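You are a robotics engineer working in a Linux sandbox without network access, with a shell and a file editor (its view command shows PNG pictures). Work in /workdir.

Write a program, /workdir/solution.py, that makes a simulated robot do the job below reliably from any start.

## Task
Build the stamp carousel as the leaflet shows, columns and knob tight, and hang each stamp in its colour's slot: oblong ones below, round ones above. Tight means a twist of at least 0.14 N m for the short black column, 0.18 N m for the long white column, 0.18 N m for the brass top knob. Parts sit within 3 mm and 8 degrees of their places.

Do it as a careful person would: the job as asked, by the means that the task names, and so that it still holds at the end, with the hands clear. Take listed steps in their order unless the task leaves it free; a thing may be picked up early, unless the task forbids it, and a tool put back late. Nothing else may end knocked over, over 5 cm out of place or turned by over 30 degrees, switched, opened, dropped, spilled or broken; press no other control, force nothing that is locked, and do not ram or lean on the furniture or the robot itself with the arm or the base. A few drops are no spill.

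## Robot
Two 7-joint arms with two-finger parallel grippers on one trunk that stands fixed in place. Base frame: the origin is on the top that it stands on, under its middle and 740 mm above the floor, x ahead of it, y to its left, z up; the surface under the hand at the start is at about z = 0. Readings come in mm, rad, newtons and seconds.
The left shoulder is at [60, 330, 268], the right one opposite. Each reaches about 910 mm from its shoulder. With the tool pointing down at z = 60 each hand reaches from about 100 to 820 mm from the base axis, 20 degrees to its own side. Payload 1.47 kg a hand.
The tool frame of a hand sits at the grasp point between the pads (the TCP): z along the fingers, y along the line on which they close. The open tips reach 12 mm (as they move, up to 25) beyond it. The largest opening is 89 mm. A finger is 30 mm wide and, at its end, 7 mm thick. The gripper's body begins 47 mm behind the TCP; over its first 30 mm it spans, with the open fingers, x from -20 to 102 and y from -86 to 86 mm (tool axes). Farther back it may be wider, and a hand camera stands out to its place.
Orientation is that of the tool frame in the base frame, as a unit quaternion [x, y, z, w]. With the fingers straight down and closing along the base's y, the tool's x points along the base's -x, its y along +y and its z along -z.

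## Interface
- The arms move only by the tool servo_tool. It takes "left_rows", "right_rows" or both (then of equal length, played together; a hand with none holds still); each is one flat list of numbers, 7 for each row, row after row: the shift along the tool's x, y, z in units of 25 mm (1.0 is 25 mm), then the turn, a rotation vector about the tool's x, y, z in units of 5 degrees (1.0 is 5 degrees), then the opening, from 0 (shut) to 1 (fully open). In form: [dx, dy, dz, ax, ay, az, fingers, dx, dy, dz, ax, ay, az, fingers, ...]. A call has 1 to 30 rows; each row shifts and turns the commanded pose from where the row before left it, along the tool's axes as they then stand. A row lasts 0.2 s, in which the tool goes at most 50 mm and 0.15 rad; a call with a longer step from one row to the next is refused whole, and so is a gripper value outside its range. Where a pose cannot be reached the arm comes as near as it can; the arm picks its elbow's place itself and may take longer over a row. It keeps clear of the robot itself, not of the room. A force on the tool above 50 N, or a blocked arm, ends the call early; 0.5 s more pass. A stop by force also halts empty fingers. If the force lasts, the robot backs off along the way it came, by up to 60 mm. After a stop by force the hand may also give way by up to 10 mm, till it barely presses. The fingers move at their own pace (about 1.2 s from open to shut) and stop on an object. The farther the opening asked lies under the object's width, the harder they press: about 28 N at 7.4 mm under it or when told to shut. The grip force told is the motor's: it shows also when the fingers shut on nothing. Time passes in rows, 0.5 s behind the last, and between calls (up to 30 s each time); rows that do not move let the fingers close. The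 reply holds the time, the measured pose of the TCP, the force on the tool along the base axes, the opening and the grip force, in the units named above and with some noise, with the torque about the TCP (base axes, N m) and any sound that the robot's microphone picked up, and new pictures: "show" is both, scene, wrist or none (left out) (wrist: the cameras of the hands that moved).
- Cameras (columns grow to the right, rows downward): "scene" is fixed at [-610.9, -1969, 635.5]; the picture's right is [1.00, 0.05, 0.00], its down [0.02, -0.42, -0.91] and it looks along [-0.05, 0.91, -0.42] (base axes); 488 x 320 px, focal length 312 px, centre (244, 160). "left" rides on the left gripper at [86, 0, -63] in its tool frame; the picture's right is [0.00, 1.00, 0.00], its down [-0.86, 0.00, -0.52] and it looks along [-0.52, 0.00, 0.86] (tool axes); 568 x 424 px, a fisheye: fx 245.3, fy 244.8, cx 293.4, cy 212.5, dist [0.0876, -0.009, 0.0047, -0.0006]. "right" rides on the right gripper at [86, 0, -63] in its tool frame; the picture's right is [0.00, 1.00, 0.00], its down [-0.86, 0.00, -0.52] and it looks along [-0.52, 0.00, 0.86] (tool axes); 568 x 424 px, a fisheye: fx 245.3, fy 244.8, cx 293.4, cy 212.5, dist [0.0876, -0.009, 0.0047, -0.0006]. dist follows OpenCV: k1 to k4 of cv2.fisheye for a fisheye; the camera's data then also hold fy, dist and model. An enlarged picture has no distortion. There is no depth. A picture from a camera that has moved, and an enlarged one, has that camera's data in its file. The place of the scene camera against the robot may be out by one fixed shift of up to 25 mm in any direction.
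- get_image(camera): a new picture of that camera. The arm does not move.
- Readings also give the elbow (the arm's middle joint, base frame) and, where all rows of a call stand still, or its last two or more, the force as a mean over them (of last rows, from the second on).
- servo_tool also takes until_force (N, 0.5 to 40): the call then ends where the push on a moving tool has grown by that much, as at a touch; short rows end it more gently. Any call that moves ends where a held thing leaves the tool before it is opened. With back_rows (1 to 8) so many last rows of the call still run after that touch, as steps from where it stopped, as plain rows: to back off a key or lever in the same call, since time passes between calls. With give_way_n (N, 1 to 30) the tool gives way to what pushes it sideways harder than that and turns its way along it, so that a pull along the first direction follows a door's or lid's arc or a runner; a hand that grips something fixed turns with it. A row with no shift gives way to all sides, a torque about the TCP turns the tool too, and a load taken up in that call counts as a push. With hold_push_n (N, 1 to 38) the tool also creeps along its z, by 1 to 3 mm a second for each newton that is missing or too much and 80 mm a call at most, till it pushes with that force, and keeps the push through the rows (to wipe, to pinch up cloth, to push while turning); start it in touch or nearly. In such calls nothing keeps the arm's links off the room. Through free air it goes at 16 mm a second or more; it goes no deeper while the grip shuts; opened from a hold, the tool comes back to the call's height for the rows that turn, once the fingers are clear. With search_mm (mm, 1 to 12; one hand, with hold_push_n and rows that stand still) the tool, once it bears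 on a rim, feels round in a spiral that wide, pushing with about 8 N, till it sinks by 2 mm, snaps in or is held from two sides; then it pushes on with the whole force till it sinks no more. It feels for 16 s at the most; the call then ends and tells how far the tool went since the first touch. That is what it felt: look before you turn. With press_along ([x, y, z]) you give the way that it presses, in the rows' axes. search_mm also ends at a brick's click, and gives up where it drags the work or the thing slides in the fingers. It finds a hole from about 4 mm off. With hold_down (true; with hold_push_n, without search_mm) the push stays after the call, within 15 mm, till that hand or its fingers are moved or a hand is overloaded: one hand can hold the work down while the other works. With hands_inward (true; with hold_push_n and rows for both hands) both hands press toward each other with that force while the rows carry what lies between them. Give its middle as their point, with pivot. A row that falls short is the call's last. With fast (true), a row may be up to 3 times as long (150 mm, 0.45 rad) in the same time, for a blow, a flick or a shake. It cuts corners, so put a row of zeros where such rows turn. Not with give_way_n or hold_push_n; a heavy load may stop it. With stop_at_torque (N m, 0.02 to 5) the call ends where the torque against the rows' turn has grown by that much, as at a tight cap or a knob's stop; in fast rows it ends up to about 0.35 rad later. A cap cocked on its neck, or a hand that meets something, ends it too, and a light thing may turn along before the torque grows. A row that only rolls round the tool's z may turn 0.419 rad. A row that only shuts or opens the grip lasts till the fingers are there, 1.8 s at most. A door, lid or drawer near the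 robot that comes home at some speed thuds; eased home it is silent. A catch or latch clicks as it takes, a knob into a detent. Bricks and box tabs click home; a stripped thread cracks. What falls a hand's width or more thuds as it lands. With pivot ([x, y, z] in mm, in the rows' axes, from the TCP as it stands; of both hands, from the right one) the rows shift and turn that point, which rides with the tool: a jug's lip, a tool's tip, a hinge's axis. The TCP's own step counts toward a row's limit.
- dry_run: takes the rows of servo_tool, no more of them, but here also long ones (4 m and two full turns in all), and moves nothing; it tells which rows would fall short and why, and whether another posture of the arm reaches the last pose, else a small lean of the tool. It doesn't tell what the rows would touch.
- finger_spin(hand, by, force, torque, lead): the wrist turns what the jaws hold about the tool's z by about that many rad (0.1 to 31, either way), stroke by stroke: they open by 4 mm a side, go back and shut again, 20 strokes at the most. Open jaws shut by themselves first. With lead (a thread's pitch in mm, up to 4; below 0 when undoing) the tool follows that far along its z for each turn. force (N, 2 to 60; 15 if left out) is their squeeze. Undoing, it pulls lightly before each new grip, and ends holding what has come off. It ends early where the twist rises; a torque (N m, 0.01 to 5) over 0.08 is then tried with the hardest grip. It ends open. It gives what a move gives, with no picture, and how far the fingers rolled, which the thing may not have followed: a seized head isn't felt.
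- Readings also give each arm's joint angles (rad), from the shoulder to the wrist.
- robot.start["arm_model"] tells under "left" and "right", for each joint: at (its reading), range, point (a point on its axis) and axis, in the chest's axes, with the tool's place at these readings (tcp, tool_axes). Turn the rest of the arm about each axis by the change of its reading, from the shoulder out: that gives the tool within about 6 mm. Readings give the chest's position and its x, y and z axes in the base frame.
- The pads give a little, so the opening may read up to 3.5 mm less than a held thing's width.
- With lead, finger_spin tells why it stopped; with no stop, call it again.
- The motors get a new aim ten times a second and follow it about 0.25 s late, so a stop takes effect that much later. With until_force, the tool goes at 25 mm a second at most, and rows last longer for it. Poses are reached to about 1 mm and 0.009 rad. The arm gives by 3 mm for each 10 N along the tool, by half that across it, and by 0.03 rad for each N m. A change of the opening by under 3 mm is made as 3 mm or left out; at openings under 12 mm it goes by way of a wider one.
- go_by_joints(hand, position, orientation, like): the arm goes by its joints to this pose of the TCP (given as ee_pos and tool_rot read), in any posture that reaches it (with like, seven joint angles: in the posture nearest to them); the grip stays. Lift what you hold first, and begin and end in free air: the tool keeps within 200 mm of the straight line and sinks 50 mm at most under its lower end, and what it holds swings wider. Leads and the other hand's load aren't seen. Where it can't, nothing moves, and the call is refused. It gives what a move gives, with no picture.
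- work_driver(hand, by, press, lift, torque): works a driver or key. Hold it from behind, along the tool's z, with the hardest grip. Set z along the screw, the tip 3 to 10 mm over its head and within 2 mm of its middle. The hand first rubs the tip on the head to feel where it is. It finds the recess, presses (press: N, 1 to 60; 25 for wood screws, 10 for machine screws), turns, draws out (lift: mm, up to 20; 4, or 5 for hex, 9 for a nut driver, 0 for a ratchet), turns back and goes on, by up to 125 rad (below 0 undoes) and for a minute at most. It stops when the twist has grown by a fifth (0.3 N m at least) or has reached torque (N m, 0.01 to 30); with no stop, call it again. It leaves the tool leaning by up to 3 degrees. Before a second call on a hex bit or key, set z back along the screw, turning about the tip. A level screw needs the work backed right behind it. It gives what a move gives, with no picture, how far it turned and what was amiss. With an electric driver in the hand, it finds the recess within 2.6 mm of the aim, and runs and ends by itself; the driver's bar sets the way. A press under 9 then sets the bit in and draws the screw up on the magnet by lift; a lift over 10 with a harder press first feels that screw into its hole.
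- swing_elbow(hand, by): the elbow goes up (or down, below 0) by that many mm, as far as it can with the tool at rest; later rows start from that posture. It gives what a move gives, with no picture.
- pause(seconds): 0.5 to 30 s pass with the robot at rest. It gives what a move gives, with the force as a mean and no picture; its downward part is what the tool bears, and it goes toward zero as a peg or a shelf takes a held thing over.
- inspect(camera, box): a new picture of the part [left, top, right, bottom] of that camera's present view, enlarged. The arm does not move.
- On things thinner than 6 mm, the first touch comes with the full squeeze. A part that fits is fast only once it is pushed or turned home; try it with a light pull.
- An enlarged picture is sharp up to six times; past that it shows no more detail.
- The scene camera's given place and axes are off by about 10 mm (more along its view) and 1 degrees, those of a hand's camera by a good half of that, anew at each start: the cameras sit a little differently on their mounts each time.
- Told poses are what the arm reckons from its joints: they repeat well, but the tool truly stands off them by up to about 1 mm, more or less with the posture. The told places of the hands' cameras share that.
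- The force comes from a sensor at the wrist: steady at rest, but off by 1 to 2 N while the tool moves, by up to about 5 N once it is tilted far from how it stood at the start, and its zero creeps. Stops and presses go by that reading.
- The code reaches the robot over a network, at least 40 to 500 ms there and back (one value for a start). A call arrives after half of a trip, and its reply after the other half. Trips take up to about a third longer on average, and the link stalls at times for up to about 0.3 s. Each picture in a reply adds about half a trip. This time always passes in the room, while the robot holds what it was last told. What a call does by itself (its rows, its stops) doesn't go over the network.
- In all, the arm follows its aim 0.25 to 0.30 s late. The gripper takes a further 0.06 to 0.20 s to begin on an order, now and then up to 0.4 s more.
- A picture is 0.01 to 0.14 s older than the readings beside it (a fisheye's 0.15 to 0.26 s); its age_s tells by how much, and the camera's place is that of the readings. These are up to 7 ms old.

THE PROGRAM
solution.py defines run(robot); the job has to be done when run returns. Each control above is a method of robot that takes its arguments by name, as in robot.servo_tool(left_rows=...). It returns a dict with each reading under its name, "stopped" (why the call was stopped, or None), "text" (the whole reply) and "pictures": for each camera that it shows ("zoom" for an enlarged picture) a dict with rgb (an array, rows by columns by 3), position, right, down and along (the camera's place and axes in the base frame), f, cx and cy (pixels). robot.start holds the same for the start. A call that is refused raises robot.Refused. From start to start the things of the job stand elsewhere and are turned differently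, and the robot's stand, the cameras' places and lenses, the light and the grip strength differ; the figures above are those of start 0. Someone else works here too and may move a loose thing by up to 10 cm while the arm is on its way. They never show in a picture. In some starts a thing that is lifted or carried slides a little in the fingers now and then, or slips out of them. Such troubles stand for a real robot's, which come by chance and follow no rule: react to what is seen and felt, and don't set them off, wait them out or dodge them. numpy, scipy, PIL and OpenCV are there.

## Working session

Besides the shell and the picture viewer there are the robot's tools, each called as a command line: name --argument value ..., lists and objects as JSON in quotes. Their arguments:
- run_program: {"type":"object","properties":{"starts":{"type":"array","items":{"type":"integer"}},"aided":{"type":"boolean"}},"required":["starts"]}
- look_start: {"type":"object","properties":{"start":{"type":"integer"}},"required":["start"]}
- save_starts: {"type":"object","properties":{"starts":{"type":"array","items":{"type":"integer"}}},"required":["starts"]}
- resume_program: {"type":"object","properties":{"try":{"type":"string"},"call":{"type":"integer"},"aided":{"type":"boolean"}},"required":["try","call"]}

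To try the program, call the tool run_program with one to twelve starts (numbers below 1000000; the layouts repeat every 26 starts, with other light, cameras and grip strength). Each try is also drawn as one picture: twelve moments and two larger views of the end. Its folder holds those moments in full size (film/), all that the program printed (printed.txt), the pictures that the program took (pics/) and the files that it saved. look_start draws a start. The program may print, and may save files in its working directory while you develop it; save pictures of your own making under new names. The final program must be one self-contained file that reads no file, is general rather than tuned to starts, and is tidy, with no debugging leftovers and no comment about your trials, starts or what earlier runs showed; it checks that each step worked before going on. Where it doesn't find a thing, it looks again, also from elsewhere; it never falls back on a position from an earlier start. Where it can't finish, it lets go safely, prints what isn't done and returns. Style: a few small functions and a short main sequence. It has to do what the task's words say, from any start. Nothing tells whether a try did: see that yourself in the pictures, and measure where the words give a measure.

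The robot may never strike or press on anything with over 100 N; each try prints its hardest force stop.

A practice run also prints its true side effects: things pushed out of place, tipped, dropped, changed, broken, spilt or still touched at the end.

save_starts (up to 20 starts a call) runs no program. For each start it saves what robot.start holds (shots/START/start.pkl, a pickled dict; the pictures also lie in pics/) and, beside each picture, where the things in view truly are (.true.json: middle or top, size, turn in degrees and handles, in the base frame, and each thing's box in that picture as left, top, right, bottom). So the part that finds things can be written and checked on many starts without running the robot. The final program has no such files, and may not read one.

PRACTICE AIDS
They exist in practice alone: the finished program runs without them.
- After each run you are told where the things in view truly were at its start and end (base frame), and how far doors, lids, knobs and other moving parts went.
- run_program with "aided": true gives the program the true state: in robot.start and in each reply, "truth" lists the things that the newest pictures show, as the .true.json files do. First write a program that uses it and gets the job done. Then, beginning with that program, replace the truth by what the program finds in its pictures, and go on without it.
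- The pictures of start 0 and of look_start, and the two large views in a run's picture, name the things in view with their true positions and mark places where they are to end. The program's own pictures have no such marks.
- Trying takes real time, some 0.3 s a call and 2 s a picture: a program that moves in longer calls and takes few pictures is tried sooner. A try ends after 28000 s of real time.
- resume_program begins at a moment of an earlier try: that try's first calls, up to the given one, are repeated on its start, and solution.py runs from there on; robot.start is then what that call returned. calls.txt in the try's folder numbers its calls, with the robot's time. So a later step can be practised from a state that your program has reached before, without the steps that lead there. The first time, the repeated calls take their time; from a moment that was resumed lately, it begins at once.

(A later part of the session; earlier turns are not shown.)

```bash
cd /workdir && cat lg.sh; W=210 sh lg.sh 072_start40 10 125 | grep -v "go_by_joints\|get_image" | head -90
```

```text
# lg.sh RUN from to : compact call log
awk -v a=$2 -v b=$3 '{ if ($1 ~ /^[0-9]+$/) n=$1; if (n>=a && n<=b) print }' runs/$1/log.txt | grep -v "get_image\|STATE" | sed "s, hardest press.*so far: [0-9]*,," | sed 's/{position: [^}]*}//; s/servo_tool //; s/go_by_joints/go/; s/until_force/uf/; s/stopped in row \([0-9]*\) ([a-z]* hand): TOUCH.*/TOUCH\1/; s/: /:/g; s/press_along[^]]*]//; s/,d:\[0.0,0.0,0.0\]//' | if [ -z "$T" ]; then sed 's/ T\[[^]]*\]//'; else cat; fi | cut -c1-${W:-170}
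10 599.6 go L  p[317.7,9.9,238.6] F[-0.2,0.2,0.1] w13.9 dq0.06 j[0.83,-0.2,0.05,2.22,0.01,1.12,2.34]
# fit find_on_carousel long white column q0.14 d[-0.7  0.6 -2.5] w[ 0.3  0.3 -0. ] at[319.   11.7  99.5]
# fit settle long white column q0.26 d[ 3.1 -2.   0. ] w[ 0.  0. -3.] at[310.8  31.6 101.6]
# fit settle long white column q0.26 d[-0.3 -2.6  3. ] w[-2.5  2.1  0. ] at[310.6  31.3  99.9]
# fit settle long white column q0.26 d[-2.6 -0.7  0. ] w[0.  0.  2.2] at[314.7 -72.4 101.6]
# fit settle long white column q0.26 d[-1.6 -1.8  0.5] w[ 3.1  3.8 -0. ] at[316.3 -70.9  97.6]
# fit settle long white column q0.27 d[1.8 2.7 0. ] w[ 0.   0.  -2.5] at[322.5  -2.5 101.6]
# fit settle long white column q0.28 d[-3.6 -2.8 -1.5] w[-3.2 -5.7 -0. ] at[323.9  -3.9 101.7]
# fit settle long white column q0.15 d[-4.  -4.7  0. ] w[0. 0. 0.] at[324.7 -33.7  89. ]
# fit settle long white column q0.13 d[-3.6 -3.9  7.7] w[-4.2  5.5  0. ] at[321.5 -35.6  97. ]
# fit settle long white column q0.15 d[-1.3  3.8  0. ] w[0. 0. 0.] at[327.2 -10.2  89. ]
# fit settle long white column q0.13 d[-1.8  1.5 -2.6] w[-2.7  2.1  0. ] at[325.4 -14.3  86.5]
# fit settle long white column q0.14 d[0.4 0.6 0. ] w[0. 0. 0.] at[319.5 -58.6  89. ]
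# fit settle long white column q0.17 d[0.1 0.6 4.1] w[-2.6 -0.8  0. ] at[319.7 -60.2  93.1]
# fit settle long white column q0.23 d[1.5 1.2 1.8] w[1.3 2.4 0. ] at[329.1   0.1 102.3]
# fit settle long white column q0.27 d[-2.7  1.5  0. ] w[-2.9  7.5 -0. ] at[318.9 -76.1  94.1]
# fit settle long white column q0.27 d[0.8 0.5 0.9] w[-2.2  1.5 -0. ] at[318.8 -76.3  94.3]
# fit settle long white column q0.30 d[ 1.8  6.5 -1.5] w[3.8 1.  0. ] at[322.   -2.1 103. ]
# fit settle long white column q0.28 d[1.6 3.  3.5] w[ 3.8  2.8 -0. ] at[321.7  -1.1 101.1]
# fit settle long white column q0.31 d[ 1.6 -3.8  4. ] w[ 1.4  2.5 -0. ] at[323.   -2.  101.3]
# fit settle long white column q0.29 d[ 0.1 -7.1 -0.5] w[-0.7  0.6 -0. ] at[324.5  -3.8 101.5]
# fit settle long white column q0.28 d[ 0.5 -3.7 -5.4] w[-2.3 -3.4 -0. ] at[325.8  -5.2 105. ]
# fit settle long white column q0.27 d[ 0.7  3.3 -5.1] w[-2.2 -3.8 -0. ] at[325.7  -5.2 105.4]
# fit settle long white column q0.27 d[-1.5  0.8  0.6] w[-8.   3.9  0. ] at[317.3  -4.4  97.6]
# fit settle long white column q0.27 d[ 3.2  0.7 -2.8] w[ 6.6 -1.8  0. ] at[330.9  -2.4 106.3]
# fit settle long white column q0.28 d[1.  1.  0.8] w[6.3 1.2 0. ] at[319.9  15.2 103.9]
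# fit settle long white column q0.65 d[-0.1  0.3 -0.5] w[-2.3 -3.4 -0. ] at[324.  -23.6 101.8]
# search long white column [324.  -23.6 101.8] ax[-0.1 -1.  -0.2] yaw -93 lab 0.0 0.64* 0.29 0.28 0.27 0.27 0.27 0.26 0.26 0.26 0.26 0.25 0.25 0.25 0.25 0.25 0.24 0.22 0.22 0.21 0.14 0.13 0.12 0.12 0.11 0.10 0.
# == take long white column right at [324.  -23.6 101.8] open 33 hold axis [-0.95, 0.0, -0.31] d 0
13 611.0 go L  p[228.1,444.6,378.9] F[0.0,0.3,0.2] w13.9 dq0.02 j[-0.58,-0.9,-0.01,2.3,-0.0,1.74,0.01]
14 612.2 R {n:1,o:33} p[228.5,-443.4,379.3] F[-0.2,-0.3,0.8] w32.8
15 614.8 go R  p[314.0,-120.7,149.5] F[0.2,0.4,0.7] w32.8 dq0.02 j[0.51,-0.55,0.02,2.88,0.68,0.64,-1.46]
# fit check_target long white column q0.67 d[0.6 1.2 0. ] w[ 0.   0.  -0.3] at[324.8 -22.4 101.8]
18 616.9 R {n:1,d:[1.1,0.1,0.6],o:33} p[314.5,-120.0,149.9] F[-0.1,0.6,0.4] w32.8
19 619.3 R {uf:3,n:2,d:[0.0,0.0,44.1],o:33} p[317.0,-99.4,110.2] F[0.1,0.5,0.7] w32.8
# fit check_target long white column q0.68 d[ 0.1 -0.1  0. ] w[-0.   0.  -0.1] at[325.  -22.5 101.8]
22 621.9 R {n:1,o:0} p[317.0,-99.6,110.4] F[0.0,0.4,0.5] w25.7
23 623.3 R {n:4,d:[38.5,-0.0,-75.8],o:0} p[315.9,-100.1,195.4] F[-0.2,0.6,-0.2] w25.7
# == set_down long white column right
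24 626.1 go R  p[216.6,-181.4,117.2] F[0.0,-0.2,0.2] w25.7 dq0.03 j[0.39,-0.58,-0.02,2.92,0.44,1.09,-2.36]
# fit check_hold long white column q0.84 d[0.  0.1 0. ] w[0. 0. 0.] at[ 155.  -133.6  109.1]
27 630.9 R {uf:3,n:3,d:[-28.4,0.0,56.2],o:0} p[216.8,-181.9,54.9] F[-0.2,0.1,0.1] w25.7
28 634.5 R {uf:3,n:15,d:[-12.6,0.0,25.0],o:0} p[216.9,-181.1,31.6] F[-0.4,-0.1,1.0] w25.7 TOUCH15
29 635.7 R {n:1,o:40} p[216.3,-180.9,31.5] F[-0.1,0.4,0.3] w40.0
30 636.9 R {n:3,d:[0.0,-0.0,-85.0],o:40} p[245.7,-205.3,107.0] F[0.2,0.1,-0.1] w40.0
# == take long white column right at [ 154.9 -133.6   24.2] open 46 hold axis [-0.99, 0.03, 0.15] d -180
31 638.0 R {n:1,o:46} p[245.9,-205.4,107.3] F[0.3,0.4,0.2] w46.1
32 640.0 go R  p[176.0,-127.5,107.5] F[-0.7,-0.3,0.3] w46.1 dq0.01 j[1.02,-0.48,0.01,2.84,0.03,0.98,-1.46]
# fit check_target long white column q0.60 d[-2.8  3.9  0. ] w[-0.  -0.  -1.4] at[ 152.7 -129.    24.2]
35 642.1 R {n:1,d:[4.2,1.8,-0.4],o:46,w:[-0.0,0.0,1.0]} p[174.3,-123.2,107.5] F[-0.6,0.3,0.6] w46.1
36 645.9 R {uf:3,n:3,d:[-0.0,-0.0,77.6],o:46} p[164.2,-135.4,31.3] F[-0.1,0.0,1.1] w46.1
# fit check_target long white column q0.53 d[-2.9  2.9  0. ] w[-0.  -0.  -0.8] at[ 150.1 -125.8   24.2]
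# !! Trying again:the long white column is not where it was.
# == back_off 
39 648.3 R {n:2,d:[0.0,0.0,-40.0],o:46} p[169.9,-129.2,71.2] F[-0.4,-0.2,1.0] w46.1
# == take long white column right at [ 150.1 -125.8   24.2] open 46 hold axis [-0.99, 0.03, 0.15] d -180
40 649.2 R {n:1,o:46} p[169.8,-129.2,70.8] F[-0.4,-0.1,0.7] w46.1
41 650.2 go R  p[172.4,-120.4,107.8] F[-0.7,-0.1,0.8] w46.1 dq0.03 j[1.02,-0.47,0.03,2.83,0.06,0.98,-1.42]
# fit check_target long white column q0.71 d[ 2.8 -2.2  0. ] w[0.  0.  0.3] at[ 152.8 -128.1   24.2]
44 652.4 R {n:1,d:[-3.4,0.0,-0.0],o:46} p[174.9,-123.0,107.4] F[-0.4,0.0,0.8] w46.1
45 656.2 R {uf:3,n:3,d:[-0.0,-0.0,77.6],o:46} p[164.8,-134.8,31.9] F[-0.1,0.0,0.9] w46.1
# fit check_target long white column q0.54 d[-2.8  2.1  0. ] w[-0.  -0.  -0.5] at[ 150.2 -125.8   24.2]
48 658.4 R {n:1,d:[3.9,0.1,-0.0],o:46} p[162.0,-131.9,31.9] F[0.0,-0.2,0.9] w46.1
49 659.8 R {n:1,o:0} p[162.0,-132.0,31.9] F[-0.2,-0.4,1.2] w26.0
50 661.2 R {n:4,d:[0.0,-16.9,-83.3],o:0} p[161.3,-132.2,116.5] F[-0.1,-0.7,-0.3] w26.0
# == hand_over long white column right
51 664.7 go R  p[330.3,-198.8,169.5] F[0.8,0.6,-0.6] w26.0 dq0.01 j[-0.11,-0.46,-0.0,2.82,0.96,1.16,0.88]
# fit check_hold long white column q0.33 d[0. 0. 0.] w[0. 0. 0.] at[ 330.2 -202.7  154. ]
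54 667.7 L {n:1,o:46} p[228.4,444.5,378.8] F[0.2,0.0,0.4] w46.1
55 670.2 go L  p[410.1,165.4,346.5] F[-0.2,0.1,0.1] w46.1 dq0.00 j[0.15,-0.56,-0.01,2.37,0.62,1.13,-0.05]
56 671.8 go L  p[329.7,-88.0,251.4] F[-0.1,0.5,-0.1] w46.1 dq0.03 j[0.85,-0.22,0.03,2.44,1.27,0.54,-0.14]
57 675.4 L {uf:4,n:3,d:[-0.0,0.0,75.0],o:46} p[329.6,-145.1,203.1] F[-0.5,0.1,-0.1] w46.1
58 677.4 L {n:1,o:0} p[330.0,-143.2,199.7] F[0.5,3.5,-0.3] w26.4
59 679.1 R {n:1,o:48} p[331.2,-200.0,171.4] F[0.9,0.7,0.1] w47.9
60 680.1 R {n:2,d:[-0.0,0.0,-60.0],o:48} p[329.8,-244.5,208.8] F[0.5,0.7,0.2] w47.9
61 682.0 go R  p[227.7,-443.7,379.8] F[-0.3,-0.2,0.5] w47.9 dq0.02 j[-0.58,-0.91,-0.01,2.3,-0.0,1.74,0.01]
# == seat long white column left
62 685.3 go L  p[317.8,10.6,226.5] F[-0.1,0.1,-0.2] w26.0 dq0.07 j[0.82,-0.19,0.07,2.25,0.02,1.08,-0.01]
# fit check_hold long white column q0.30 d[ 0.  -0.1  0. ] w[-0.  0. -0.] at[317.9  10.5 151.8]
# fit check_carousel large disc q0.74 d[-0.3  0.7  0. ] w[ 0.  0. -0.] at[317.9  11.6  86. ]
65 687.7 L {n:1,d:[-0.0,0.1,0.0],o:0} p[317.8,10.7,226.6] F[0.0,0.1,-0.4] w26.0
66 689.8 L {uf:3,n:2,d:[0.0,0.0,36.0],o:0} p[317.6,10.7,190.3] F[0.0,0.2,-0.2] w26.0
67 692.4 L {uf:3,n:10,d:[0.0,-0.0,15.0],o:0} p[318.0,10.6,175.1] F[0.2,0.1,-0.4] w26.0
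# !! Trying again:the long white column does not go into its place.
# == back_off 
68 693.4 L {n:2,d:[0.0,-0.0,-40.0],o:0} p[317.5,10.7,216.2] F[0.1,0.0,-0.8] w26.0
# == find_carousel 
69 694.4 L {n:1,d:[-0.0,0.0,-14.2],o:0} p[317.8,10.4,230.5] F[-0.1,0.2,-0.2] w26.0
70 695.2 R {n:1,o:48} p[228.2,-443.5,379.3] F[-0.3,-0.1,0.8] w47.9
71 698.5 go L  p[228.3,445.1,379.3] F[0.1,-0.2,-0.3] w26.0 dq0.02 j[-0.58,-0.9,-0.01,2.3,-0.01,1.74,0.02]
```

```bash
cd /workdir && W=190 sh lg.sh 073_start35 40 145 | grep -v "go [LR]\|fit settle" | head -100
```

```text
# search blue oblong stamp [348.6 136.2 106. ] ax[ 0.5 -0.9 -0.1] yaw 8 lab 18.8 0.49* 0.49 0.49 0.48 0.46 0.45 0.44 0.44 0.41 0.40 0.37 0.29 0.26 0.24 0.22 0.22 0.20 0.18 0.18 0.18 0.18 0.1
# == take orange oblong stamp left at [370.1  56.7  46. ] open 34 hold axis [0.0, 0.0, -1.0] d -30
43 1094.3 L {n:1,o:34} p[390.0,107.3,252.0] F[0.2,0.0,0.4] w34.0
# fit check_target orange oblong stamp q0.61 d[ 0.5 -1.1  0. ] w[ 0.   0.  -0.2] at[370.5  55.6  46. ]
47 1101.1 L {n:1,d:[1.2,-0.3,0.0],o:34} p[370.5,55.0,155.7] F[0.1,0.2,0.5] w34.0
48 1104.2 L {uf:3,n:2,d:[0.0,-0.0,41.0],o:34} p[371.0,55.0,114.9] F[0.0,0.1,0.9] w34.0
# fit check_target orange oblong stamp q0.70 d[-0.4  0.2  0. ] w[0.  0.  0.1] at[370.1  55.7  46. ]
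51 1106.9 L {n:1,o:0} p[371.6,54.8,116.4] F[1.0,0.2,3.0] w21.6
52 1108.0 L {n:2,d:[0.0,0.0,-14.0],o:0} p[371.1,55.9,128.9] F[0.1,0.4,0.2] w21.6
53 1109.7 L {n:5,d:[29.7,-19.4,-0.0],o:0} p[395.2,30.1,128.5] F[0.2,0.3,0.2] w21.6
54 1111.2 L {n:4,d:[0.0,-0.0,-31.0],o:0} p[395.5,30.1,160.1] F[0.4,0.1,0.1] w21.6
# == set_down orange oblong stamp left
# fit check_hold orange oblong stamp q0.61 d[0. 0. 0.] w[ 0.  -0.   3.3] at[ 344.5 -165.    85.3]
58 1119.9 L {uf:3,n:3,d:[0.0,-0.0,63.0],o:0} p[344.2,-165.2,92.3] F[0.0,0.4,0.4] w21.6
59 1123.3 L {uf:3,n:15,d:[0.0,0.0,28.0],o:0} p[344.5,-165.4,70.3] F[-0.1,0.1,0.7] w21.6 TOUCH14
60 1124.7 L {n:1,o:36} p[344.6,-165.4,70.2] F[0.0,0.0,0.6] w35.6
61 1125.9 L {n:3,d:[0.0,0.0,-85.0],o:36} p[344.4,-164.6,155.7] F[0.0,0.3,0.3] w35.6
# == take blue oblong stamp left at [348.6 136.2 106. ] open 72 hold axis [-0.04, -0.99, 0.1] d 86
62 1127.7 L {n:1,o:72} p[344.5,-165.0,155.7] F[0.0,0.4,0.3] w71.6
# fit check_target blue oblong stamp q0.56 d[0.4 0.2 0. ] w[-0.  -0.   0.7] at[348.5 136.1 106. ]
67 1134.5 L {n:1,d:[-0.2,0.2,-0.1],o:72,w:[0.0,-0.0,-1.0]} p[381.1,116.6,156.4] F[-0.2,0.4,0.3] w71.6
68 1136.9 L {uf:3,n:2,d:[0.0,-0.0,42.1],o:72} p[368.3,109.5,116.5] F[0.0,0.5,0.4] w71.6
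# fit check_target blue oblong stamp q0.60 d[0.1 0.2 0. ] w[-0.  0.  0.] at[348.5 136.3 106. ]
71 1140.1 L {n:1,o:0} p[368.5,109.7,116.7] F[-0.1,0.6,0.5] w65.6
72 1141.6 L {n:4,d:[29.1,0.0,-79.8],o:0} p[368.1,110.0,201.6] F[-0.1,0.3,-0.1] w65.6
# == set_down blue oblong stamp left
# fit check_hold blue oblong stamp q0.24 d[0. 0. 0.] w[ 0.1  1.3 -0.1] at[112.6   2.1 102.1]
77 1151.7 L {uf:3,n:3,d:[-21.6,-0.2,59.2],o:0} p[143.8,15.2,49.9] F[0.3,0.4,0.2] w65.6
78 1155.3 L {uf:3,n:15,d:[-9.6,-0.1,26.3],o:0} p[144.5,13.8,26.7] F[-0.1,0.3,0.2] w65.6 TOUCH15
79 1156.6 L {n:1,o:80} p[144.5,13.8,26.7] F[0.0,0.4,0.4] w79.6
80 1157.9 L {n:3,d:[-0.0,-0.0,-85.0],o:80} p[137.3,43.1,106.3] F[0.4,-0.2,0.0] w79.6
# == take blue oblong stamp left at [112.6   2.1  17.1] open 57 hold axis [-0.99, -0.0, 0.11] d -164
81 1159.2 L {n:1,o:57} p[137.4,43.0,106.2] F[0.2,0.3,0.4] w57.6
# fit check_target blue oblong stamp q0.31 d[-1.6 -2.7  0. ] w[-0. -0. -5.] at[110.1   3.9  17.1]
85 1164.1 L {n:1,d:[2.1,0.9,0.0],o:57,w:[-0.0,-0.0,5.0]} p[126.4,6.3,108.1] F[0.4,0.2,0.4] w57.6
86 1167.9 L {uf:3,n:3,d:[-0.0,0.0,83.5],o:57} p[126.2,6.8,29.7] F[0.2,0.4,0.2] w57.6 left hand out of reach, approached as far as the arm can:row 3 (row 3:the arm would meet the robot's body
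# !! Trying again:the fingers touched something on their way to the blue oblong stamp.
# == back_off 
87 1169.0 L {n:2,d:[-0.0,-0.0,-40.0],o:57} p[126.1,7.1,69.9] F[0.1,0.2,0.2] w57.6
# == take blue oblong stamp left at [110.1   3.9  17.1] open 71 hold axis [0.99, 0.0, 0.11] d 16
88 1170.3 L {n:1,o:71} p[126.1,7.0,69.7] F[0.2,0.2,0.2] w71.6
# fit check_target blue oblong stamp q0.33 d[ 4.6 -1.9  0. ] w[-0.  -0.  -5.5] at[114.1   6.9  17.1]
92 1177.2 L {n:1,d:[4.4,-1.3,0.0],o:71,w:[-0.0,0.0,5.0]} p[124.0,7.4,108.4] F[0.0,0.3,0.3] w71.6
93 1181.2 L {uf:3,n:3,d:[0.0,-0.0,83.5],o:71} p[124.0,8.0,24.9] F[0.1,0.2,0.4] w71.6
# fit check_target blue oblong stamp q0.36 d[0.8 0.2 0. ] w[-0.   0.   0.8] at[115.    6.3  17.1]
96 1183.5 L {n:1,d:[0.8,1.1,-0.0],o:71} p[125.6,7.0,24.9] F[0.1,0.3,0.5] w71.6
97 1185.5 L {n:1,o:0} p[125.6,6.9,25.0] F[0.1,0.4,0.5] w42.8
98 1187.0 L {n:4,d:[-0.0,0.0,-85.0],o:0} p[125.4,7.2,109.9] F[0.1,0.4,0.4] w42.8
# == set_down blue oblong stamp left
# fit check_hold blue oblong stamp q0.30 d[ 0.  -0.1  0. ] w[-0.1  0.  -0. ] at[135.3  66.  102.1]
102 1195.6 L {uf:3,n:3,d:[-0.1,0.1,63.0],o:0} p[138.0,55.2,47.9] F[0.0,0.5,0.3] w42.8
103 1199.0 L {uf:3,n:15,d:[-0.1,0.0,28.0],o:0} p[138.3,54.8,25.0] F[0.2,0.5,1.2] w42.8 TOUCH14
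104 1201.1 L {n:1,o:57} p[138.5,56.0,24.9] F[0.0,0.0,0.3] w56.8
105 1202.4 L {n:3,d:[0.0,-0.0,-85.0],o:57} p[137.8,56.4,109.6] F[0.1,-0.1,0.7] w56.8
# == take blue oblong stamp left at [135.   66.4  17.1] open 63 hold axis [-0.99, 0.0, 0.11] d -164
106 1203.5 L {n:1,o:63} p[138.1,56.5,109.6] F[0.2,0.4,0.4] w62.8
# fit check_target blue oblong stamp q0.42 d[2.7 1.6 0. ] w[0.  0.  1.4] at[136.4  67.7  17.1]
110 1210.0 L {n:1,d:[0.8,1.9,0.0],o:63,w:[-0.0,-0.0,-1.0]} p[139.2,58.2,108.4] F[0.1,0.3,0.3] w62.8
111 1214.0 L {uf:3,n:3,d:[-0.0,0.0,83.5],o:63} p[139.8,57.9,25.5] F[0.3,0.1,0.5] w62.8
# fit check_target blue oblong stamp q0.40 d[0.5 0.9 0. ] w[ 0.  -0.   2.1] at[135.   67.9  17.1]
114 1216.4 L {n:1,d:[0.7,-1.2,-0.0],o:63} p[138.3,58.3,25.3] F[0.1,0.1,0.3] w62.8
115 1218.4 L {n:1,o:0} p[138.4,58.3,25.3] F[0.2,0.6,0.8] w42.4
116 1219.8 L {n:4,d:[0.0,-0.0,-85.0],o:0} p[137.2,58.9,109.8] F[0.1,0.1,0.3] w42.4
# == hand_over blue oblong stamp left
# fit check_hold blue oblong stamp q0.35 d[0. 0. 0.] w[-0. -0.  0.] at[409.9 -49.2 156.5]
120 1225.6 R {n:1,o:42} p[254.2,-389.0,379.4] F[-0.2,-0.5,-0.5] w41.6
123 1232.3 R {uf:4,n:3,d:[-0.0,0.0,75.0],o:42} p[409.3,-98.6,202.5] F[0.2,-0.4,-0.5] w41.6
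124 1233.8 R {n:1,o:0} p[409.3,-99.0,202.4] F[0.1,-0.6,-0.4] w23.2
125 1235.3 L {n:1,o:64} p[409.8,-49.9,169.7] F[0.3,0.7,0.4] w64.0
126 1236.5 L {n:2,d:[-0.0,-0.0,-60.0],o:64} p[410.2,-5.2,210.0] F[0.3,0.6,0.1] w64.0
# == seat blue oblong stamp right
# fit check_hold blue oblong stamp q0.52 d[0. 0. 0.] w[ 0.  -0.  -0.1] at[243.8 188.9  91. ]
# fit check_carousel large disc q0.61 d[0.5 0.3 0. ] w[0.  0.  0.2] at[319.7 110.1  86. ]
132 1245.1 R {n:1,d:[0.0,-0.0,0.0],o:0} p[243.3,190.3,159.7] F[-0.2,-1.0,-0.2] w22.0
133 1247.0 R {uf:3,n:2,d:[-0.0,0.0,31.0],o:0} p[243.4,190.0,128.0] F[-0.3,-0.6,-0.4] w22.0
134 1250.3 R {uf:4,n:13,d:[-8.7,29.2,-0.0],o:0} p[263.9,167.6,128.5] F[-1.0,-1.4,-0.2] w22.0
135 1252.5 R {uf:2.5,n:8,d:[-2.6,8.6,-0.0],o:0} p[267.9,163.8,129.0] F[-1.4,-0.5,-0.8] w22.0 TOUCH8
136 1253.6 R {uf:6,n:1,d:[0.2,-0.6,10.0],o:0} p[267.3,164.1,117.5] F[-1.5,-2.4,-0.7] w22.0
137 1255.1 R {uf:2.5,n:4,d:[0.0,0.0,6.0],o:0} p[267.3,164.5,116.3] F[-0.3,-0.8,0.0] w22.0 TOUCH4
138 1256.4 R {n:1,o:31} p[267.3,164.5,116.3] F[-0.1,-0.4,-0.3] w31.6
# == check_seat blue oblong stamp
141 1258.9 R {n:2,d:[0.0,-0.0,-51.0],o:31} p[267.5,164.4,166.8] F[-0.1,-0.3,-0.4] w31.2
# fit find_on_carousel blue oblong stamp q0.76 d[ 1.2 -1.6 -0.8] w[ 0.  0. -0.] at[268.  165.1  45.2]
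# == take purple oblong stamp right at [ 258.  -149.7    0. ] open 40 hold axis [0.0, 0.0, -1.0] d -0
142 1260.2 R {n:1,o:40} p[267.6,164.6,167.2] F[-0.3,-0.9,-0.3] w40.4
```

```bash
cd /workdir && wc -l src/*.py && cat src/70_steps.py
```

```text
    18 src/00_head.py
   149 src/10_geometry.py
   158 src/15_things.py
   104 src/20_arm.py
   259 src/25_vision.py
   259 src/30_hand.py
    91 src/40_cell.py
   500 src/50_find.py
   296 src/60_plan.py
   276 src/70_steps.py
    89 src/80_main.py
  2199 total
# ---------------------------------------------------------------- the steps of the job

PITCH = 1.25
GIVEN_UP = 9  # as a count of misfits: the load is to be let go wherever it next touches down
COLUMN_TORQUE, KNOB_TORQUE = 0.35, 0.25  # the columns get more, so that they do not turn on when the knob is tightened


def make_room(cell):
    """Draws the base a little away from an arm's foot if it stands too close to that for every slot to be reached."""
    base, solids = cell.base, Solids(cell.fixed(cell.base)[1:])
    away = base.pose.p - cell.nearest_hands(base.pose.p)[0].arm.shoulder
    if np.hypot(*away[:2]) > 230 or not (pick := plan_pick(cell, base, ANY_GRASP[:2])):
        return
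    shift = max((36 * heading(bearing(away) + angle) for angle in ANGLES[:7]),
                key=lambda shift: min(10, solids.gap(placed(base.pose + shift, BASE.balls)).min()))
    hand, cell.shaken = pick.hand, True
    go_to(pick)
    reach_for(pick)
    hand.grip(0)
    hand.slide(hand.aim + shift, speed=20, until_force=25)
    cell.move_carousel(base, base.pose + (hand.pose.p - pick.tool().p) * [1, 1, 0])
    hand.grip(pick.opening)
    hand.withdraw(CARRY)


def go_to(pick):
    pick.hand.other.park()
    pick.hand.grip(pick.opening)
    pick.hand.travel(pick.posture, pick.tool(1))


def reach_for(pick):
    pick.hand.slide(pick.tool(1))
    if pick.hand.slide(pick.tool(), until_force=3):
        pick.thing.play += 4
        if pick.thing.play > 8:
            lose(pick.thing)
        raise Trouble(f'the fingers touched something on their way to the {pick.thing.name}')


def approach(cell, pick):
    """Brings the open fingers round a thing, checking from above and from close by that it is where it was."""
    hand, thing = pick.hand, pick.thing
    go_to(pick)
    view = hand.look()
    check_target(cell, view, thing, 8)
    review(cell, view)
    reach_for(pick)
    check_target(cell, hand.look(), thing, 4)
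    if apart(pick.tool().p, hand.pose.p) > 1.2:
        hand.slide(hand.aim + (pick.tool().p - hand.pose.p) * [1, 1, 0])


def take(cell, pick):
    """Takes hold of a thing and lifts it clear, unless it is on its thread and only has to be tightened."""
    hand, thing = pick.hand, pick.thing
    approach(cell, pick)
    mounted, way = thing.mounted, way_out(cell, thing)
    hand.close_on(thing, thing.pose, pick.width)
    if mounted and thing.twist and thing.tight:
        unscrew(cell, hand)
    elif mounted and thing.twist:
        tighten(cell, hand)
        return check_seat(cell, hand, thing)
    tool = hand.aim
    for shift in way:
        hand.slide(tool + shift, speed=40 if len(way) > 1 else 120)


def hand_over(cell, giver, offer, first, second):
    """Passes a thing that was picked up lying to the other hand, which takes it along its axis."""
    taker, thing = giver.other, giver.load
    giver.misfits += 1
    taker.park()
    giver.travel(first, offer)
    check_hold(cell, giver.look(), giver)
    pose = giver.pose @ giver.hold
    tool = taking_tool(thing, pose)
    taker.grip(thing.kind.width + 20)
    taker.travel(second, tool.nudged([0, 0, -75]))
    if taker.slide(tool, until_force=4):
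        raise Trouble(f'the fingers touched something on their way to the {thing.name}')
    giver.feel()
    taker.close_on(thing, pose, thing.kind.width, excess=9)  # if it is askew, it squares up once the giver lets go
    giver.load = None
    giver.grip(giver.width + 22)
    giver.withdraw(60)
    giver.park()


def set_down(cell, hand):
    thing = hand.load
    hand.other.park()
    posture, tool = plan_set_down(cell, hand)
    hand.travel(posture, tool + CARRY * Z)
    view, rest = hand.look(), tool @ hand.hold
    check_hold(cell, view, hand)
    review(cell, view)
    if (tool @ hand.hold).axis @ rest.axis < 0.97:
        raise Trouble(f'the {thing.name} has swung round in the fingers')
    if not hand.slide(tool + 22 * Z, until_force=3):
        hand.slide(tool - 6 * Z, speed=10, until_force=3)
    early = (hand.pose @ hand.hold).p[2] > rest.p[2] + 9
    if early and hand.misfits < GIVEN_UP:
        hand.misfits = GIVEN_UP
        cell.kept_clear.append((Pose(rest.p), (60, 50)))
        raise Trouble(f'something is in the way of the {thing.name}')
    hand.give_up_load()
    thing.pose = None if early else rest
    hand.grip(hand.width + 14)
    hand.withdraw(CARRY)


def seat(cell, hand, posture, above):
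    """Brings the load to its place on the carousel and fits it there."""
    thing = hand.load
    hand.other.park()
    hand.travel(posture, above)
    view = hand.look()
    check_hold(cell, view, hand)
    if thing.hangs or thing.twist:
        check_carousel(cell, view, thing.support)
    posture, above = plan_seat(cell, hand, thing, hand.hold) or (None, None)
    if above and alike(above, hand.pose) and np.abs(posture - hand.q)[:4].max() < 0.4:
        hand.slide(above)
        (hang if thing.hangs else screw_on if thing.twist else slip_on)(cell, hand, above - way_in(thing)[0])
        check_seat(cell, hand, thing)


def misfit(cell, hand):
    cell.shaken, hand.misfits = True, hand.misfits + 1
    return Trouble(f'the {hand.load.name} does not go into its place')


def feel_for_stud(hand):
    hand.rows([STILL] * 3, hold_push_n=10, search_mm=5, press_along=(hand.pose.R.T @ -Z).tolist())


def slip_on(cell, hand, tool):
    """Lowers a disc over the stud of its column, which has a thin tip and then a shoulder, and turns it true."""
    disc, touched = hand.load, hand.slide(tool - 5 * Z, speed=15, until_force=2.5)
    for _ in range(3):
        if hand.pose.p[2] > tool.p[2] + 4:
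            feel_for_stud(hand)
    if not touched or hand.pose.p[2] > tool.p[2] + 10:
        hand.slide(hand.aim + 40 * Z, speed=40)
        raise misfit(cell, hand)
    hand.ease()
    hand.give_up_load()
    if find_on_carousel(cell, [hand.look()], disc):
        spin = np.clip(wrap(disc.place.yaw - disc.pose.yaw), -0.25, 0.25)
        hand.slide(turned_about(hand.pose, disc.place.p, spin))
        disc.pose = disc.last_seen = upright(disc.pose.p, disc.pose.yaw + spin)
    hand.grip(hand.width + 14)


def screw_on(cell, hand, tool):
    """Lowers a part onto its stud and gives it a first turn; a light pull tells whether the thread has taken."""
    hand.slide(tool + 14 * Z, until_force=3)
    for retry in (False, True, True):
        if not hand.slide(hand.aim - 15 * Z, speed=8, until_force=3):
            break
        if retry:
            feel_for_stud(hand)
        hand.slide(hand.aim.nudged([0, 0, 0.2], 0.6 * Z))
        if retry:
            hand.ease()
        height = hand.pose.p[2]
        if hand.slide(hand.aim + 8 * Z, speed=5, until_force=3) and hand.pose.p[2] < height + 3:
            return tighten(cell, hand)
    raise misfit(cell, hand)


def tighten(cell, hand):
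    """Spins the part home, and then tries it with the full grip for the twist that it holds."""
    thing = hand.load
    torque = KNOB_TORQUE if thing.kind is KNOB else COLUMN_TORQUE
    hand.give_up_load()
    for _ in range(5):
        reply = cell.call('finger_spin', hand=hand.name, by=31, force=15, torque=torque, lead=PITCH)
        hand.aim, hand.opening = hand.pose, hand.width
        if reply and reply['stopped'] and holds_twist(hand, thing.twist + 0.04):
            thing.tight = True
            return
    raise Trouble(f'the {thing.name} does not get tight')


def unscrew(cell, hand):
    """Spins a part off its stud again."""
    thing, cell.shaken = hand.load, True
    for _ in range(5):
        cell.call('finger_spin', hand=hand.name, by=-31, force=15, torque=2 * COLUMN_TORQUE, lead=-PITCH)
        hand.aim, hand.opening, thing.tight = hand.pose, hand.width, False
        if hand.width < thing.kind.width + 3:
            return hand.grip(0)
    hand.give_up_load()
    raise Trouble(f'the {thing.name} does not come off')


def holds_twist(hand, twist):
    """Grips the part and turns it on by a few small steps; tells whether it resists with that twist."""
    if hand.q[6] > 2.5:
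        hand.slide(hand.aim.nudged([0, 0, 0], -0.5 * Z))
    opening, idle = hand.opening, hand.read('ft_torque')[2]
    hand.grip(0)
    for _ in range(8):
        hand.rows([(np.zeros(3), 0.035 * Z), STILL, STILL])
        if held := hand.read('ft_torque')[2] - idle >= twist:
            break
    hand.grip(opening)
    return held


def hang(cell, hand, tool):
    """Slides a stamp's neck in to the end of its slot, and lowers its head onto the disc."""
    (out, side, _), (above, mouth, inside) = hand.load.place.R.T, way_in(hand.load)
    for aside in np.outer([0, 2.5, -2.5], side):
        if hand.slide(tool + aside + mouth, until_force=3):
            raise misfit(cell, hand)
        if not hand.slide(tool + aside + inside + 5 * out, speed=12, until_force=4):
            hand.slide(tool + aside + inside - 4 * out, speed=6, until_force=2.5)
        if (hand.pose.p - tool.p) @ out < 6:
            break
        hand.slide(tool + aside + mouth, speed=40)
    else:
        hand.slide(tool + above)
        raise misfit(cell, hand)
    rest = hand.pose - inside + 0.7 * out
    if not hand.slide(rest + 4 * Z, until_force=6):
        hand.slide(rest - 2 * Z, speed=8, until_force=2.5)
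    hand.give_up_load()
    hand.grip(31)


def set_right(cell, pick, spin):
    """Takes a hanging stamp by its head, turns it true and slides it to the end of its slot."""
    hand, stamp, out = pick.hand, pick.thing, pick.thing.place.R[:, 0]
    approach(cell, pick)
    neck, short = stamp.pose.p + out, max(0, (stamp.pose.p - stamp.place.p) @ out)
    hand.close_on(stamp, stamp.pose, pick.width)
    tool = hand.pose + out + Z
    if not any(hand.slide(turned_about(tool, neck, spin * k / 4), speed=10, until_force=6) for k in range(5)):
        hand.slide(hand.aim - (short + 4) * out, speed=6, until_force=2.5)
    hand.slide(hand.pose + 0.7 * out - Z)
    hand.give_up_load()
    hand.grip(pick.opening)
    check_seat(cell, hand, stamp)


def check_seat(cell, hand, thing):
    """Looks at a thing that was just let go at its place, and draws the hand back."""
    view = hand.look()
    hand.withdraw(thing.kind.height - thing.kind.tips + 30)
    if not find_on_carousel(cell, [view], thing) or not thing.seated:
        cell.shaken = True
        if not thing.kind.is_plate:
            lose(thing)
        raise Trouble(f'the {thing.name} does not seem to sit right')
    if not thing.hangs:
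        find_carousel(cell)
        cell.wound = cell.plates()[-1].pose.yaw


def check_all(cell):
    """Looks the finished carousel over for stamps that have left their places and for threads that were turned back."""
    views = find_carousel(cell)
    for hand in cell.hands:
        hand.other.park()
        views += tour(cell, hand, round_carousel(cell))
    for thing in cell.things:
        if thing.hangs and thing.seated:
            check_stamp(cell, views, thing)
        elif thing.kind is KNOB and wrap(thing.support.pose.yaw - cell.wound) > np.radians(4):
            thing.seated = thing.tight = False
```

```bash
cd /workdir && cat src/80_main.py && cat src/15_things.py
```

```text
# ---------------------------------------------------------------- the job

def advance(cell, thing):
    """Takes the next step toward having that thing seated."""
    hand, lost = cell.carrier(), [other for other in cell.lost() if other is thing or not other.sought]
    if cell.shaken:
        find_carousel(cell)
    elif not thing.support.seated:
        advance(cell, thing.support)
    elif not hand and lost:
        locate(cell, lost[0])
    elif not hand and thing.kind.labels and thing.label < 0.8:
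        find_label(cell, thing)
    elif not hand and (plan := plan_set_right(cell, thing)):
        set_right(cell, *plan)
    elif not hand:
        take(cell, choose_pick(cell, thing))
    elif hand.load is thing and hand.misfits < 2 and (plan := plan_seat(cell, hand, thing, hand.hold)):
        seat(cell, hand, *plan)
    elif hand.load is thing and hand.misfits < 2 and (plan := plan_handover(cell, hand)):
        hand_over(cell, hand, *plan)
    else:
        set_down(cell, hand)


def back_off(cell):
    """Draws the hands back from whatever went wrong, the empty one first."""
    for hand in sorted(cell.hands, key=lambda hand: bool(hand.load)):
        if hand.rest is not None and hand.pose.p[2] < 340:
            with suppress(Trouble):
                if not hand.load and hand.opening == 0:
                    hand.grip(hand.width + 14)
                hand.withdraw(40)


def attempt(cell, step, *arguments):
    """Runs a step; tells whether it went without trouble."""
    try:
        step(cell, *arguments)
    except Trouble as trouble:
        print(f'Trying again: {trouble}.')
        back_off(cell)
        return False
    return True


def see_to(cell, thing):
    """Works on a thing till it is seated or too much has gone wrong."""
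    steps = troubles = 0
    cell.kept_clear.clear()
    for hand in cell.hands:
        hand.barred.clear()
    while not thing.seated and steps < 40 and troubles < 15 and thing.sought < 4:
        steps, troubles = steps + 1, troubles + (not attempt(cell, advance, thing))


def follow_leaflet(cell):
    """Goes through the leaflet's steps, each only once the one before is done; tells whether it got to the end."""
    for _, group in groupby(cell.things, key=lambda thing: thing.hangs or thing.name):
        things = list(group)
        for thing in things:
            see_to(cell, thing)
        if not all(thing.seated for thing in things):
            return False
    return True


def build(cell):
    """Takes up what is left again and again, till a last look finds everything in its place."""
    for _ in range(4):
        if follow_leaflet(cell) and attempt(cell, check_all) and all(thing.seated for thing in cell.things):
            return


def leave(cell):
    if cell.carrier():
        set_down(cell, cell.carrier())
    for hand in cell.hands:
        hand.park()


def run(robot):
    cell = Cell(robot)
    if any(attempt(cell, survey) for _ in range(3)):
        attempt(cell, make_room)
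        build(cell)
        any(attempt(cell, leave) for _ in range(3))
    left = [thing.name for thing in cell.things if not thing.seated or thing.askew]
    print('Not done: ' + ', '.join(left) if left else 'The carousel is built and all stamps hang in their slots.')
# ---------------------------------------------------------------- the things of the job

LOWER_COLOURS = 'red', 'orange', 'yellow', 'green', 'teal', 'blue', 'purple', 'black'
UPPER_COLOURS = 'red', 'white', 'green', 'yellow', 'blue', 'black'
LYING = frame(X, Z)


class Part:
    """A convex piece of a thing, in the thing's frame."""

    def __init__(self, colour, corners, is_round=True):
        self.colour, self.corners = colour, corners
        low, high = corners.min(0), corners.max(0)
        self.middle, half = (low + high) / 2, (high - low) / 2
        self.half = half[::2] if is_round else half
        spread = corners[np.linspace(0, len(corners) - 1, 19).astype(int)] - self.middle
        self.probes = self.middle + np.vstack([0.75 * spread, 0.35 * spread[::4]])


def turned(colour, *profile, at=0):
    """A part of round section, from its (radius, height) pairs."""
    ring = circle(48 if profile[0][0] > 40 else 24)
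    return Part(colour, at + np.vstack([radius * ring + height * Z for radius, height in profile]))


class Kind:
    """A thing's shape, standing on its origin with z up, and how it is gripped."""

    def __init__(self, parts, main, tips, width, marks=(), details=(), labels=(), sides=(), rests=(Pose(),), turns=1):
        self.parts, self.main = parts, parts[main]
        self.marks, self.details, self.labels = list(marks), list(details), list(labels)
        self.faint = self.main.colour == 'white' and main > 0  # then it is told by the colour of its foot
        self.cues = [self.main, *self.marks[:1], *parts[:self.faint]]
        self.telling = {0, main, -1} | {k for k, part in enumerate(parts) if part.colour == 'steel'}
        self.tips, self.width = tips, width  # from above: the fingertips' height and what they close on
        self.sides = sides  # the heights at which it can be taken from the side
        self.rests, self.turns = rests, turns  # how it may lie on the table, the usual way first
        self.height = max(part.corners[:, 2].max() for part in parts)
        self.radius = max(np.hypot(*part.corners[:, :2].T).max() for part in parts)
        self.is_plate = self.radius > 50
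        self.balls = np.vstack([covering(part) for part in parts])

    def lowest(self, pose):
        return min((pose @ part.corners)[:, 2].min() for part in self.parts)

    def rests_as_usual(self, pose):
        return abs(pose.axis[2] - self.rests[0].axis[2]) < 0.3


def covering(part):
    """Balls that fill out a part, for keeping it clear of things while it is carried."""
    half = part.half
    if len(half) == 3:
        return np.array([[x, y, part.middle[2], half[2]] for x in (-4, 4) for y in np.linspace(-14, 14, 4)])
    if half[0] > 40:
        return np.array([[*(r * heading(a) + part.middle), 4] for r in (half[0] - 4, 0.6 * half[0])
                         for a in np.linspace(0, 2 * np.pi, 32, endpoint=False)])
    radius = min(half)
    if half[0] > 1.2 * radius:
        return np.array([[*((half[0] - radius) * heading(a) + part.middle), radius] for a in np.arange(6) * np.pi / 3])
    end = (half[1] - radius) * Z
    return ball_row(part.middle - end, part.middle + end, radius, int(end[2] / radius * 1.5) + 2)


def column_kind(colour, length):
    parts = [turned(colour, (12.7, 0), (12.7, length)), turned('steel', (3.6, length), (3.6, length + 24))]
    rims = [turned(colour, (12.6, -0.2), (12.6, -0.1)), turned('black', (4, -0.2), (4, -0.1))]
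    return Kind(parts, 0, length - 24, 26, details=rims, sides=[14, 21, 6, 0, *range(30, length, 8)],
                rests=[Pose(12.6 * Z, LYING), Pose()])


def disc_kind(radius, colours):
    slots = {colour: 2 * np.pi * k / len(colours) for k, colour in enumerate(colours)}
    dots = [turned(colour, (7.2, 3.1), (7.2, 3.2), at=(radius - 37) * heading(a)) for colour, a in slots.items()]
    notch = np.array([(radius - x, y, 3.1) for x in (3, 22) for y in (-6.2, 6.2)])
    kind = Kind([turned('grey', (radius, 0), (radius, 3)), turned('grey', (15.8, 3), (15.8, 15))], 0, 5.5, 31,
                marks=dots, details=[Part('not grey', notch @ turn(Z, a).T) for a in slots.values()], turns=48)
    kind.slots, kind.hook = slots, radius - 18  # where a stamp hangs
    return kind


def cuboid(colour, *spans):
    return Part(colour, np.array(list(product(*spans)), float), is_round=False)


def stamp_kind(colour, oblong):
    """The label of an oblong stamp faces its x."""
    labels = [cuboid('paper', (9.6, 9.9), (-21, 21), (2, 15.4))] if oblong else []
    if oblong:
        block = cuboid('wood or paper', (-9.5, 9.5), (-20.7, 20.7), (2.3, 15.8))
        lying = [Pose(10 * Z, LYING), Pose(23.5 * Z, turn(Y, 0.23) @ frame(X, Y))]
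    else:
        block, lying = turned('wood', (13.5, 0), (13.5, 15)), [Pose(13.5 * Z, turn(Y, 0.05) @ LYING)]
    head = turned(colour, (5, 40), (8.5, 42), (10.3, 45), (11, 50), (11, 56), (10, 60), (7.5, 63.3), (3.5, 65))
    return Kind([block, turned(colour, (4.3, 15), (4.3, 40)), head], 2, 44, 22, labels=labels, sides=(10, 4, 16),
                rests=[Pose(), *lying], turns=24 if oblong else 1)


BASE = Kind([turned('black', (75, 0), (75, 9)), turned('black', (16, 12), (16, 24)),
             turned('steel', (4, 24), (4, 33))], 0, 14.5, 32)
KNOB = Kind([turned('yellow', (12, 0), (12, 10)), turned('yellow', (12, 10), (15.6, 11.3), (15.6, 25), (11.2, 29.8))],
            1, 11, 32, sides=(-6,), rests=[Pose(), Pose(16 * Z, LYING)])


class Thing:
    def __init__(self, name, kind, support=None, seat=Pose(), twist=0.0, keyed=False):
        self.name, self.kind = name, kind
        self.support, self.seat = support, seat  # what it belongs on, and its pose in that thing's frame
        self.twist, self.keyed = twist, keyed  # the twist that it must hold, and whether it must face a given way
        self.hangs = seat.p[2] < 0
        self.pose, self.last_seen = None, None  # the pose is None while it is lost or held
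        self.seated, self.tight = support is None, not twist
        self.sought = 0  # how often it has been looked for in vain
        self.not_at = []  # spots at which a close look did not show it
        self.play = 0  # the extra room that the fingers leave it, after having bumped into something
        self.label = 0.0  # how sure it is that an oblong stamp's label is where its pose says

    @property
    def place(self):
        return self.support.pose @ self.seat

    @property
    def mounted(self):
        """Whether it is at its place on the carousel, well seated or not."""
        return (bool(self.support and self.support.pose) and np.linalg.norm(self.pose.p - self.place.p) < 25
                and self.pose.axis[2] > 0.9)

    @property
    def askew(self):
        """Whether it has been turned from its support's slots by about as much as the task allows, or more."""
        return self.keyed and abs(wrap(self.pose.yaw - self.support.pose.yaw, np.pi / 4)) > np.radians(7.2)

    def faces_right(self, pose):
        return not self.keyed or abs(wrap(pose.yaw - self.place.yaw)) < np.radians(5.5 if self.hangs else 3)

    def rests_on(self, other):
        return self is other or bool(self.support and self.support.rests_on(other))

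    def solids(self, pose=None, parts=None):
        return [((pose or self.pose) @ Pose(part.middle), part.half) for part in parts or self.kind.parts]


def stamps_for(disc, oblong):
    return [Thing(f'{colour} {"oblong" if oblong else "round"} stamp', stamp_kind(colour, oblong), disc,
                  upright(disc.kind.hook * heading(angle) - 40 * Z, angle), keyed=oblong)
            for colour, angle in disc.kind.slots.items()]


def job_list(base):
    """The things to be fitted, in the leaflet's order. The discs are put on ahead by what tightening drags them."""
    short = Thing('short black column', column_kind('black', 62), base, Pose(24 * Z), twist=0.14)
    large = Thing('large disc', disc_kind(91.5, LOWER_COLOURS), base, upright(86 * Z, np.radians(-89.5)), keyed=True)
    long = Thing('long white column', column_kind('white', 74), large, Pose(16 * Z), twist=0.18)
    small = Thing('small disc', disc_kind(66.5, UPPER_COLOURS), large, upright(90 * Z, np.radians(6.5)), keyed=True)
    knob = Thing('brass knob', KNOB, small, Pose(16 * Z), twist=0.18)
    return [short, large, long, *stamps_for(large, True), small, knob, *stamps_for(small, False)]
```

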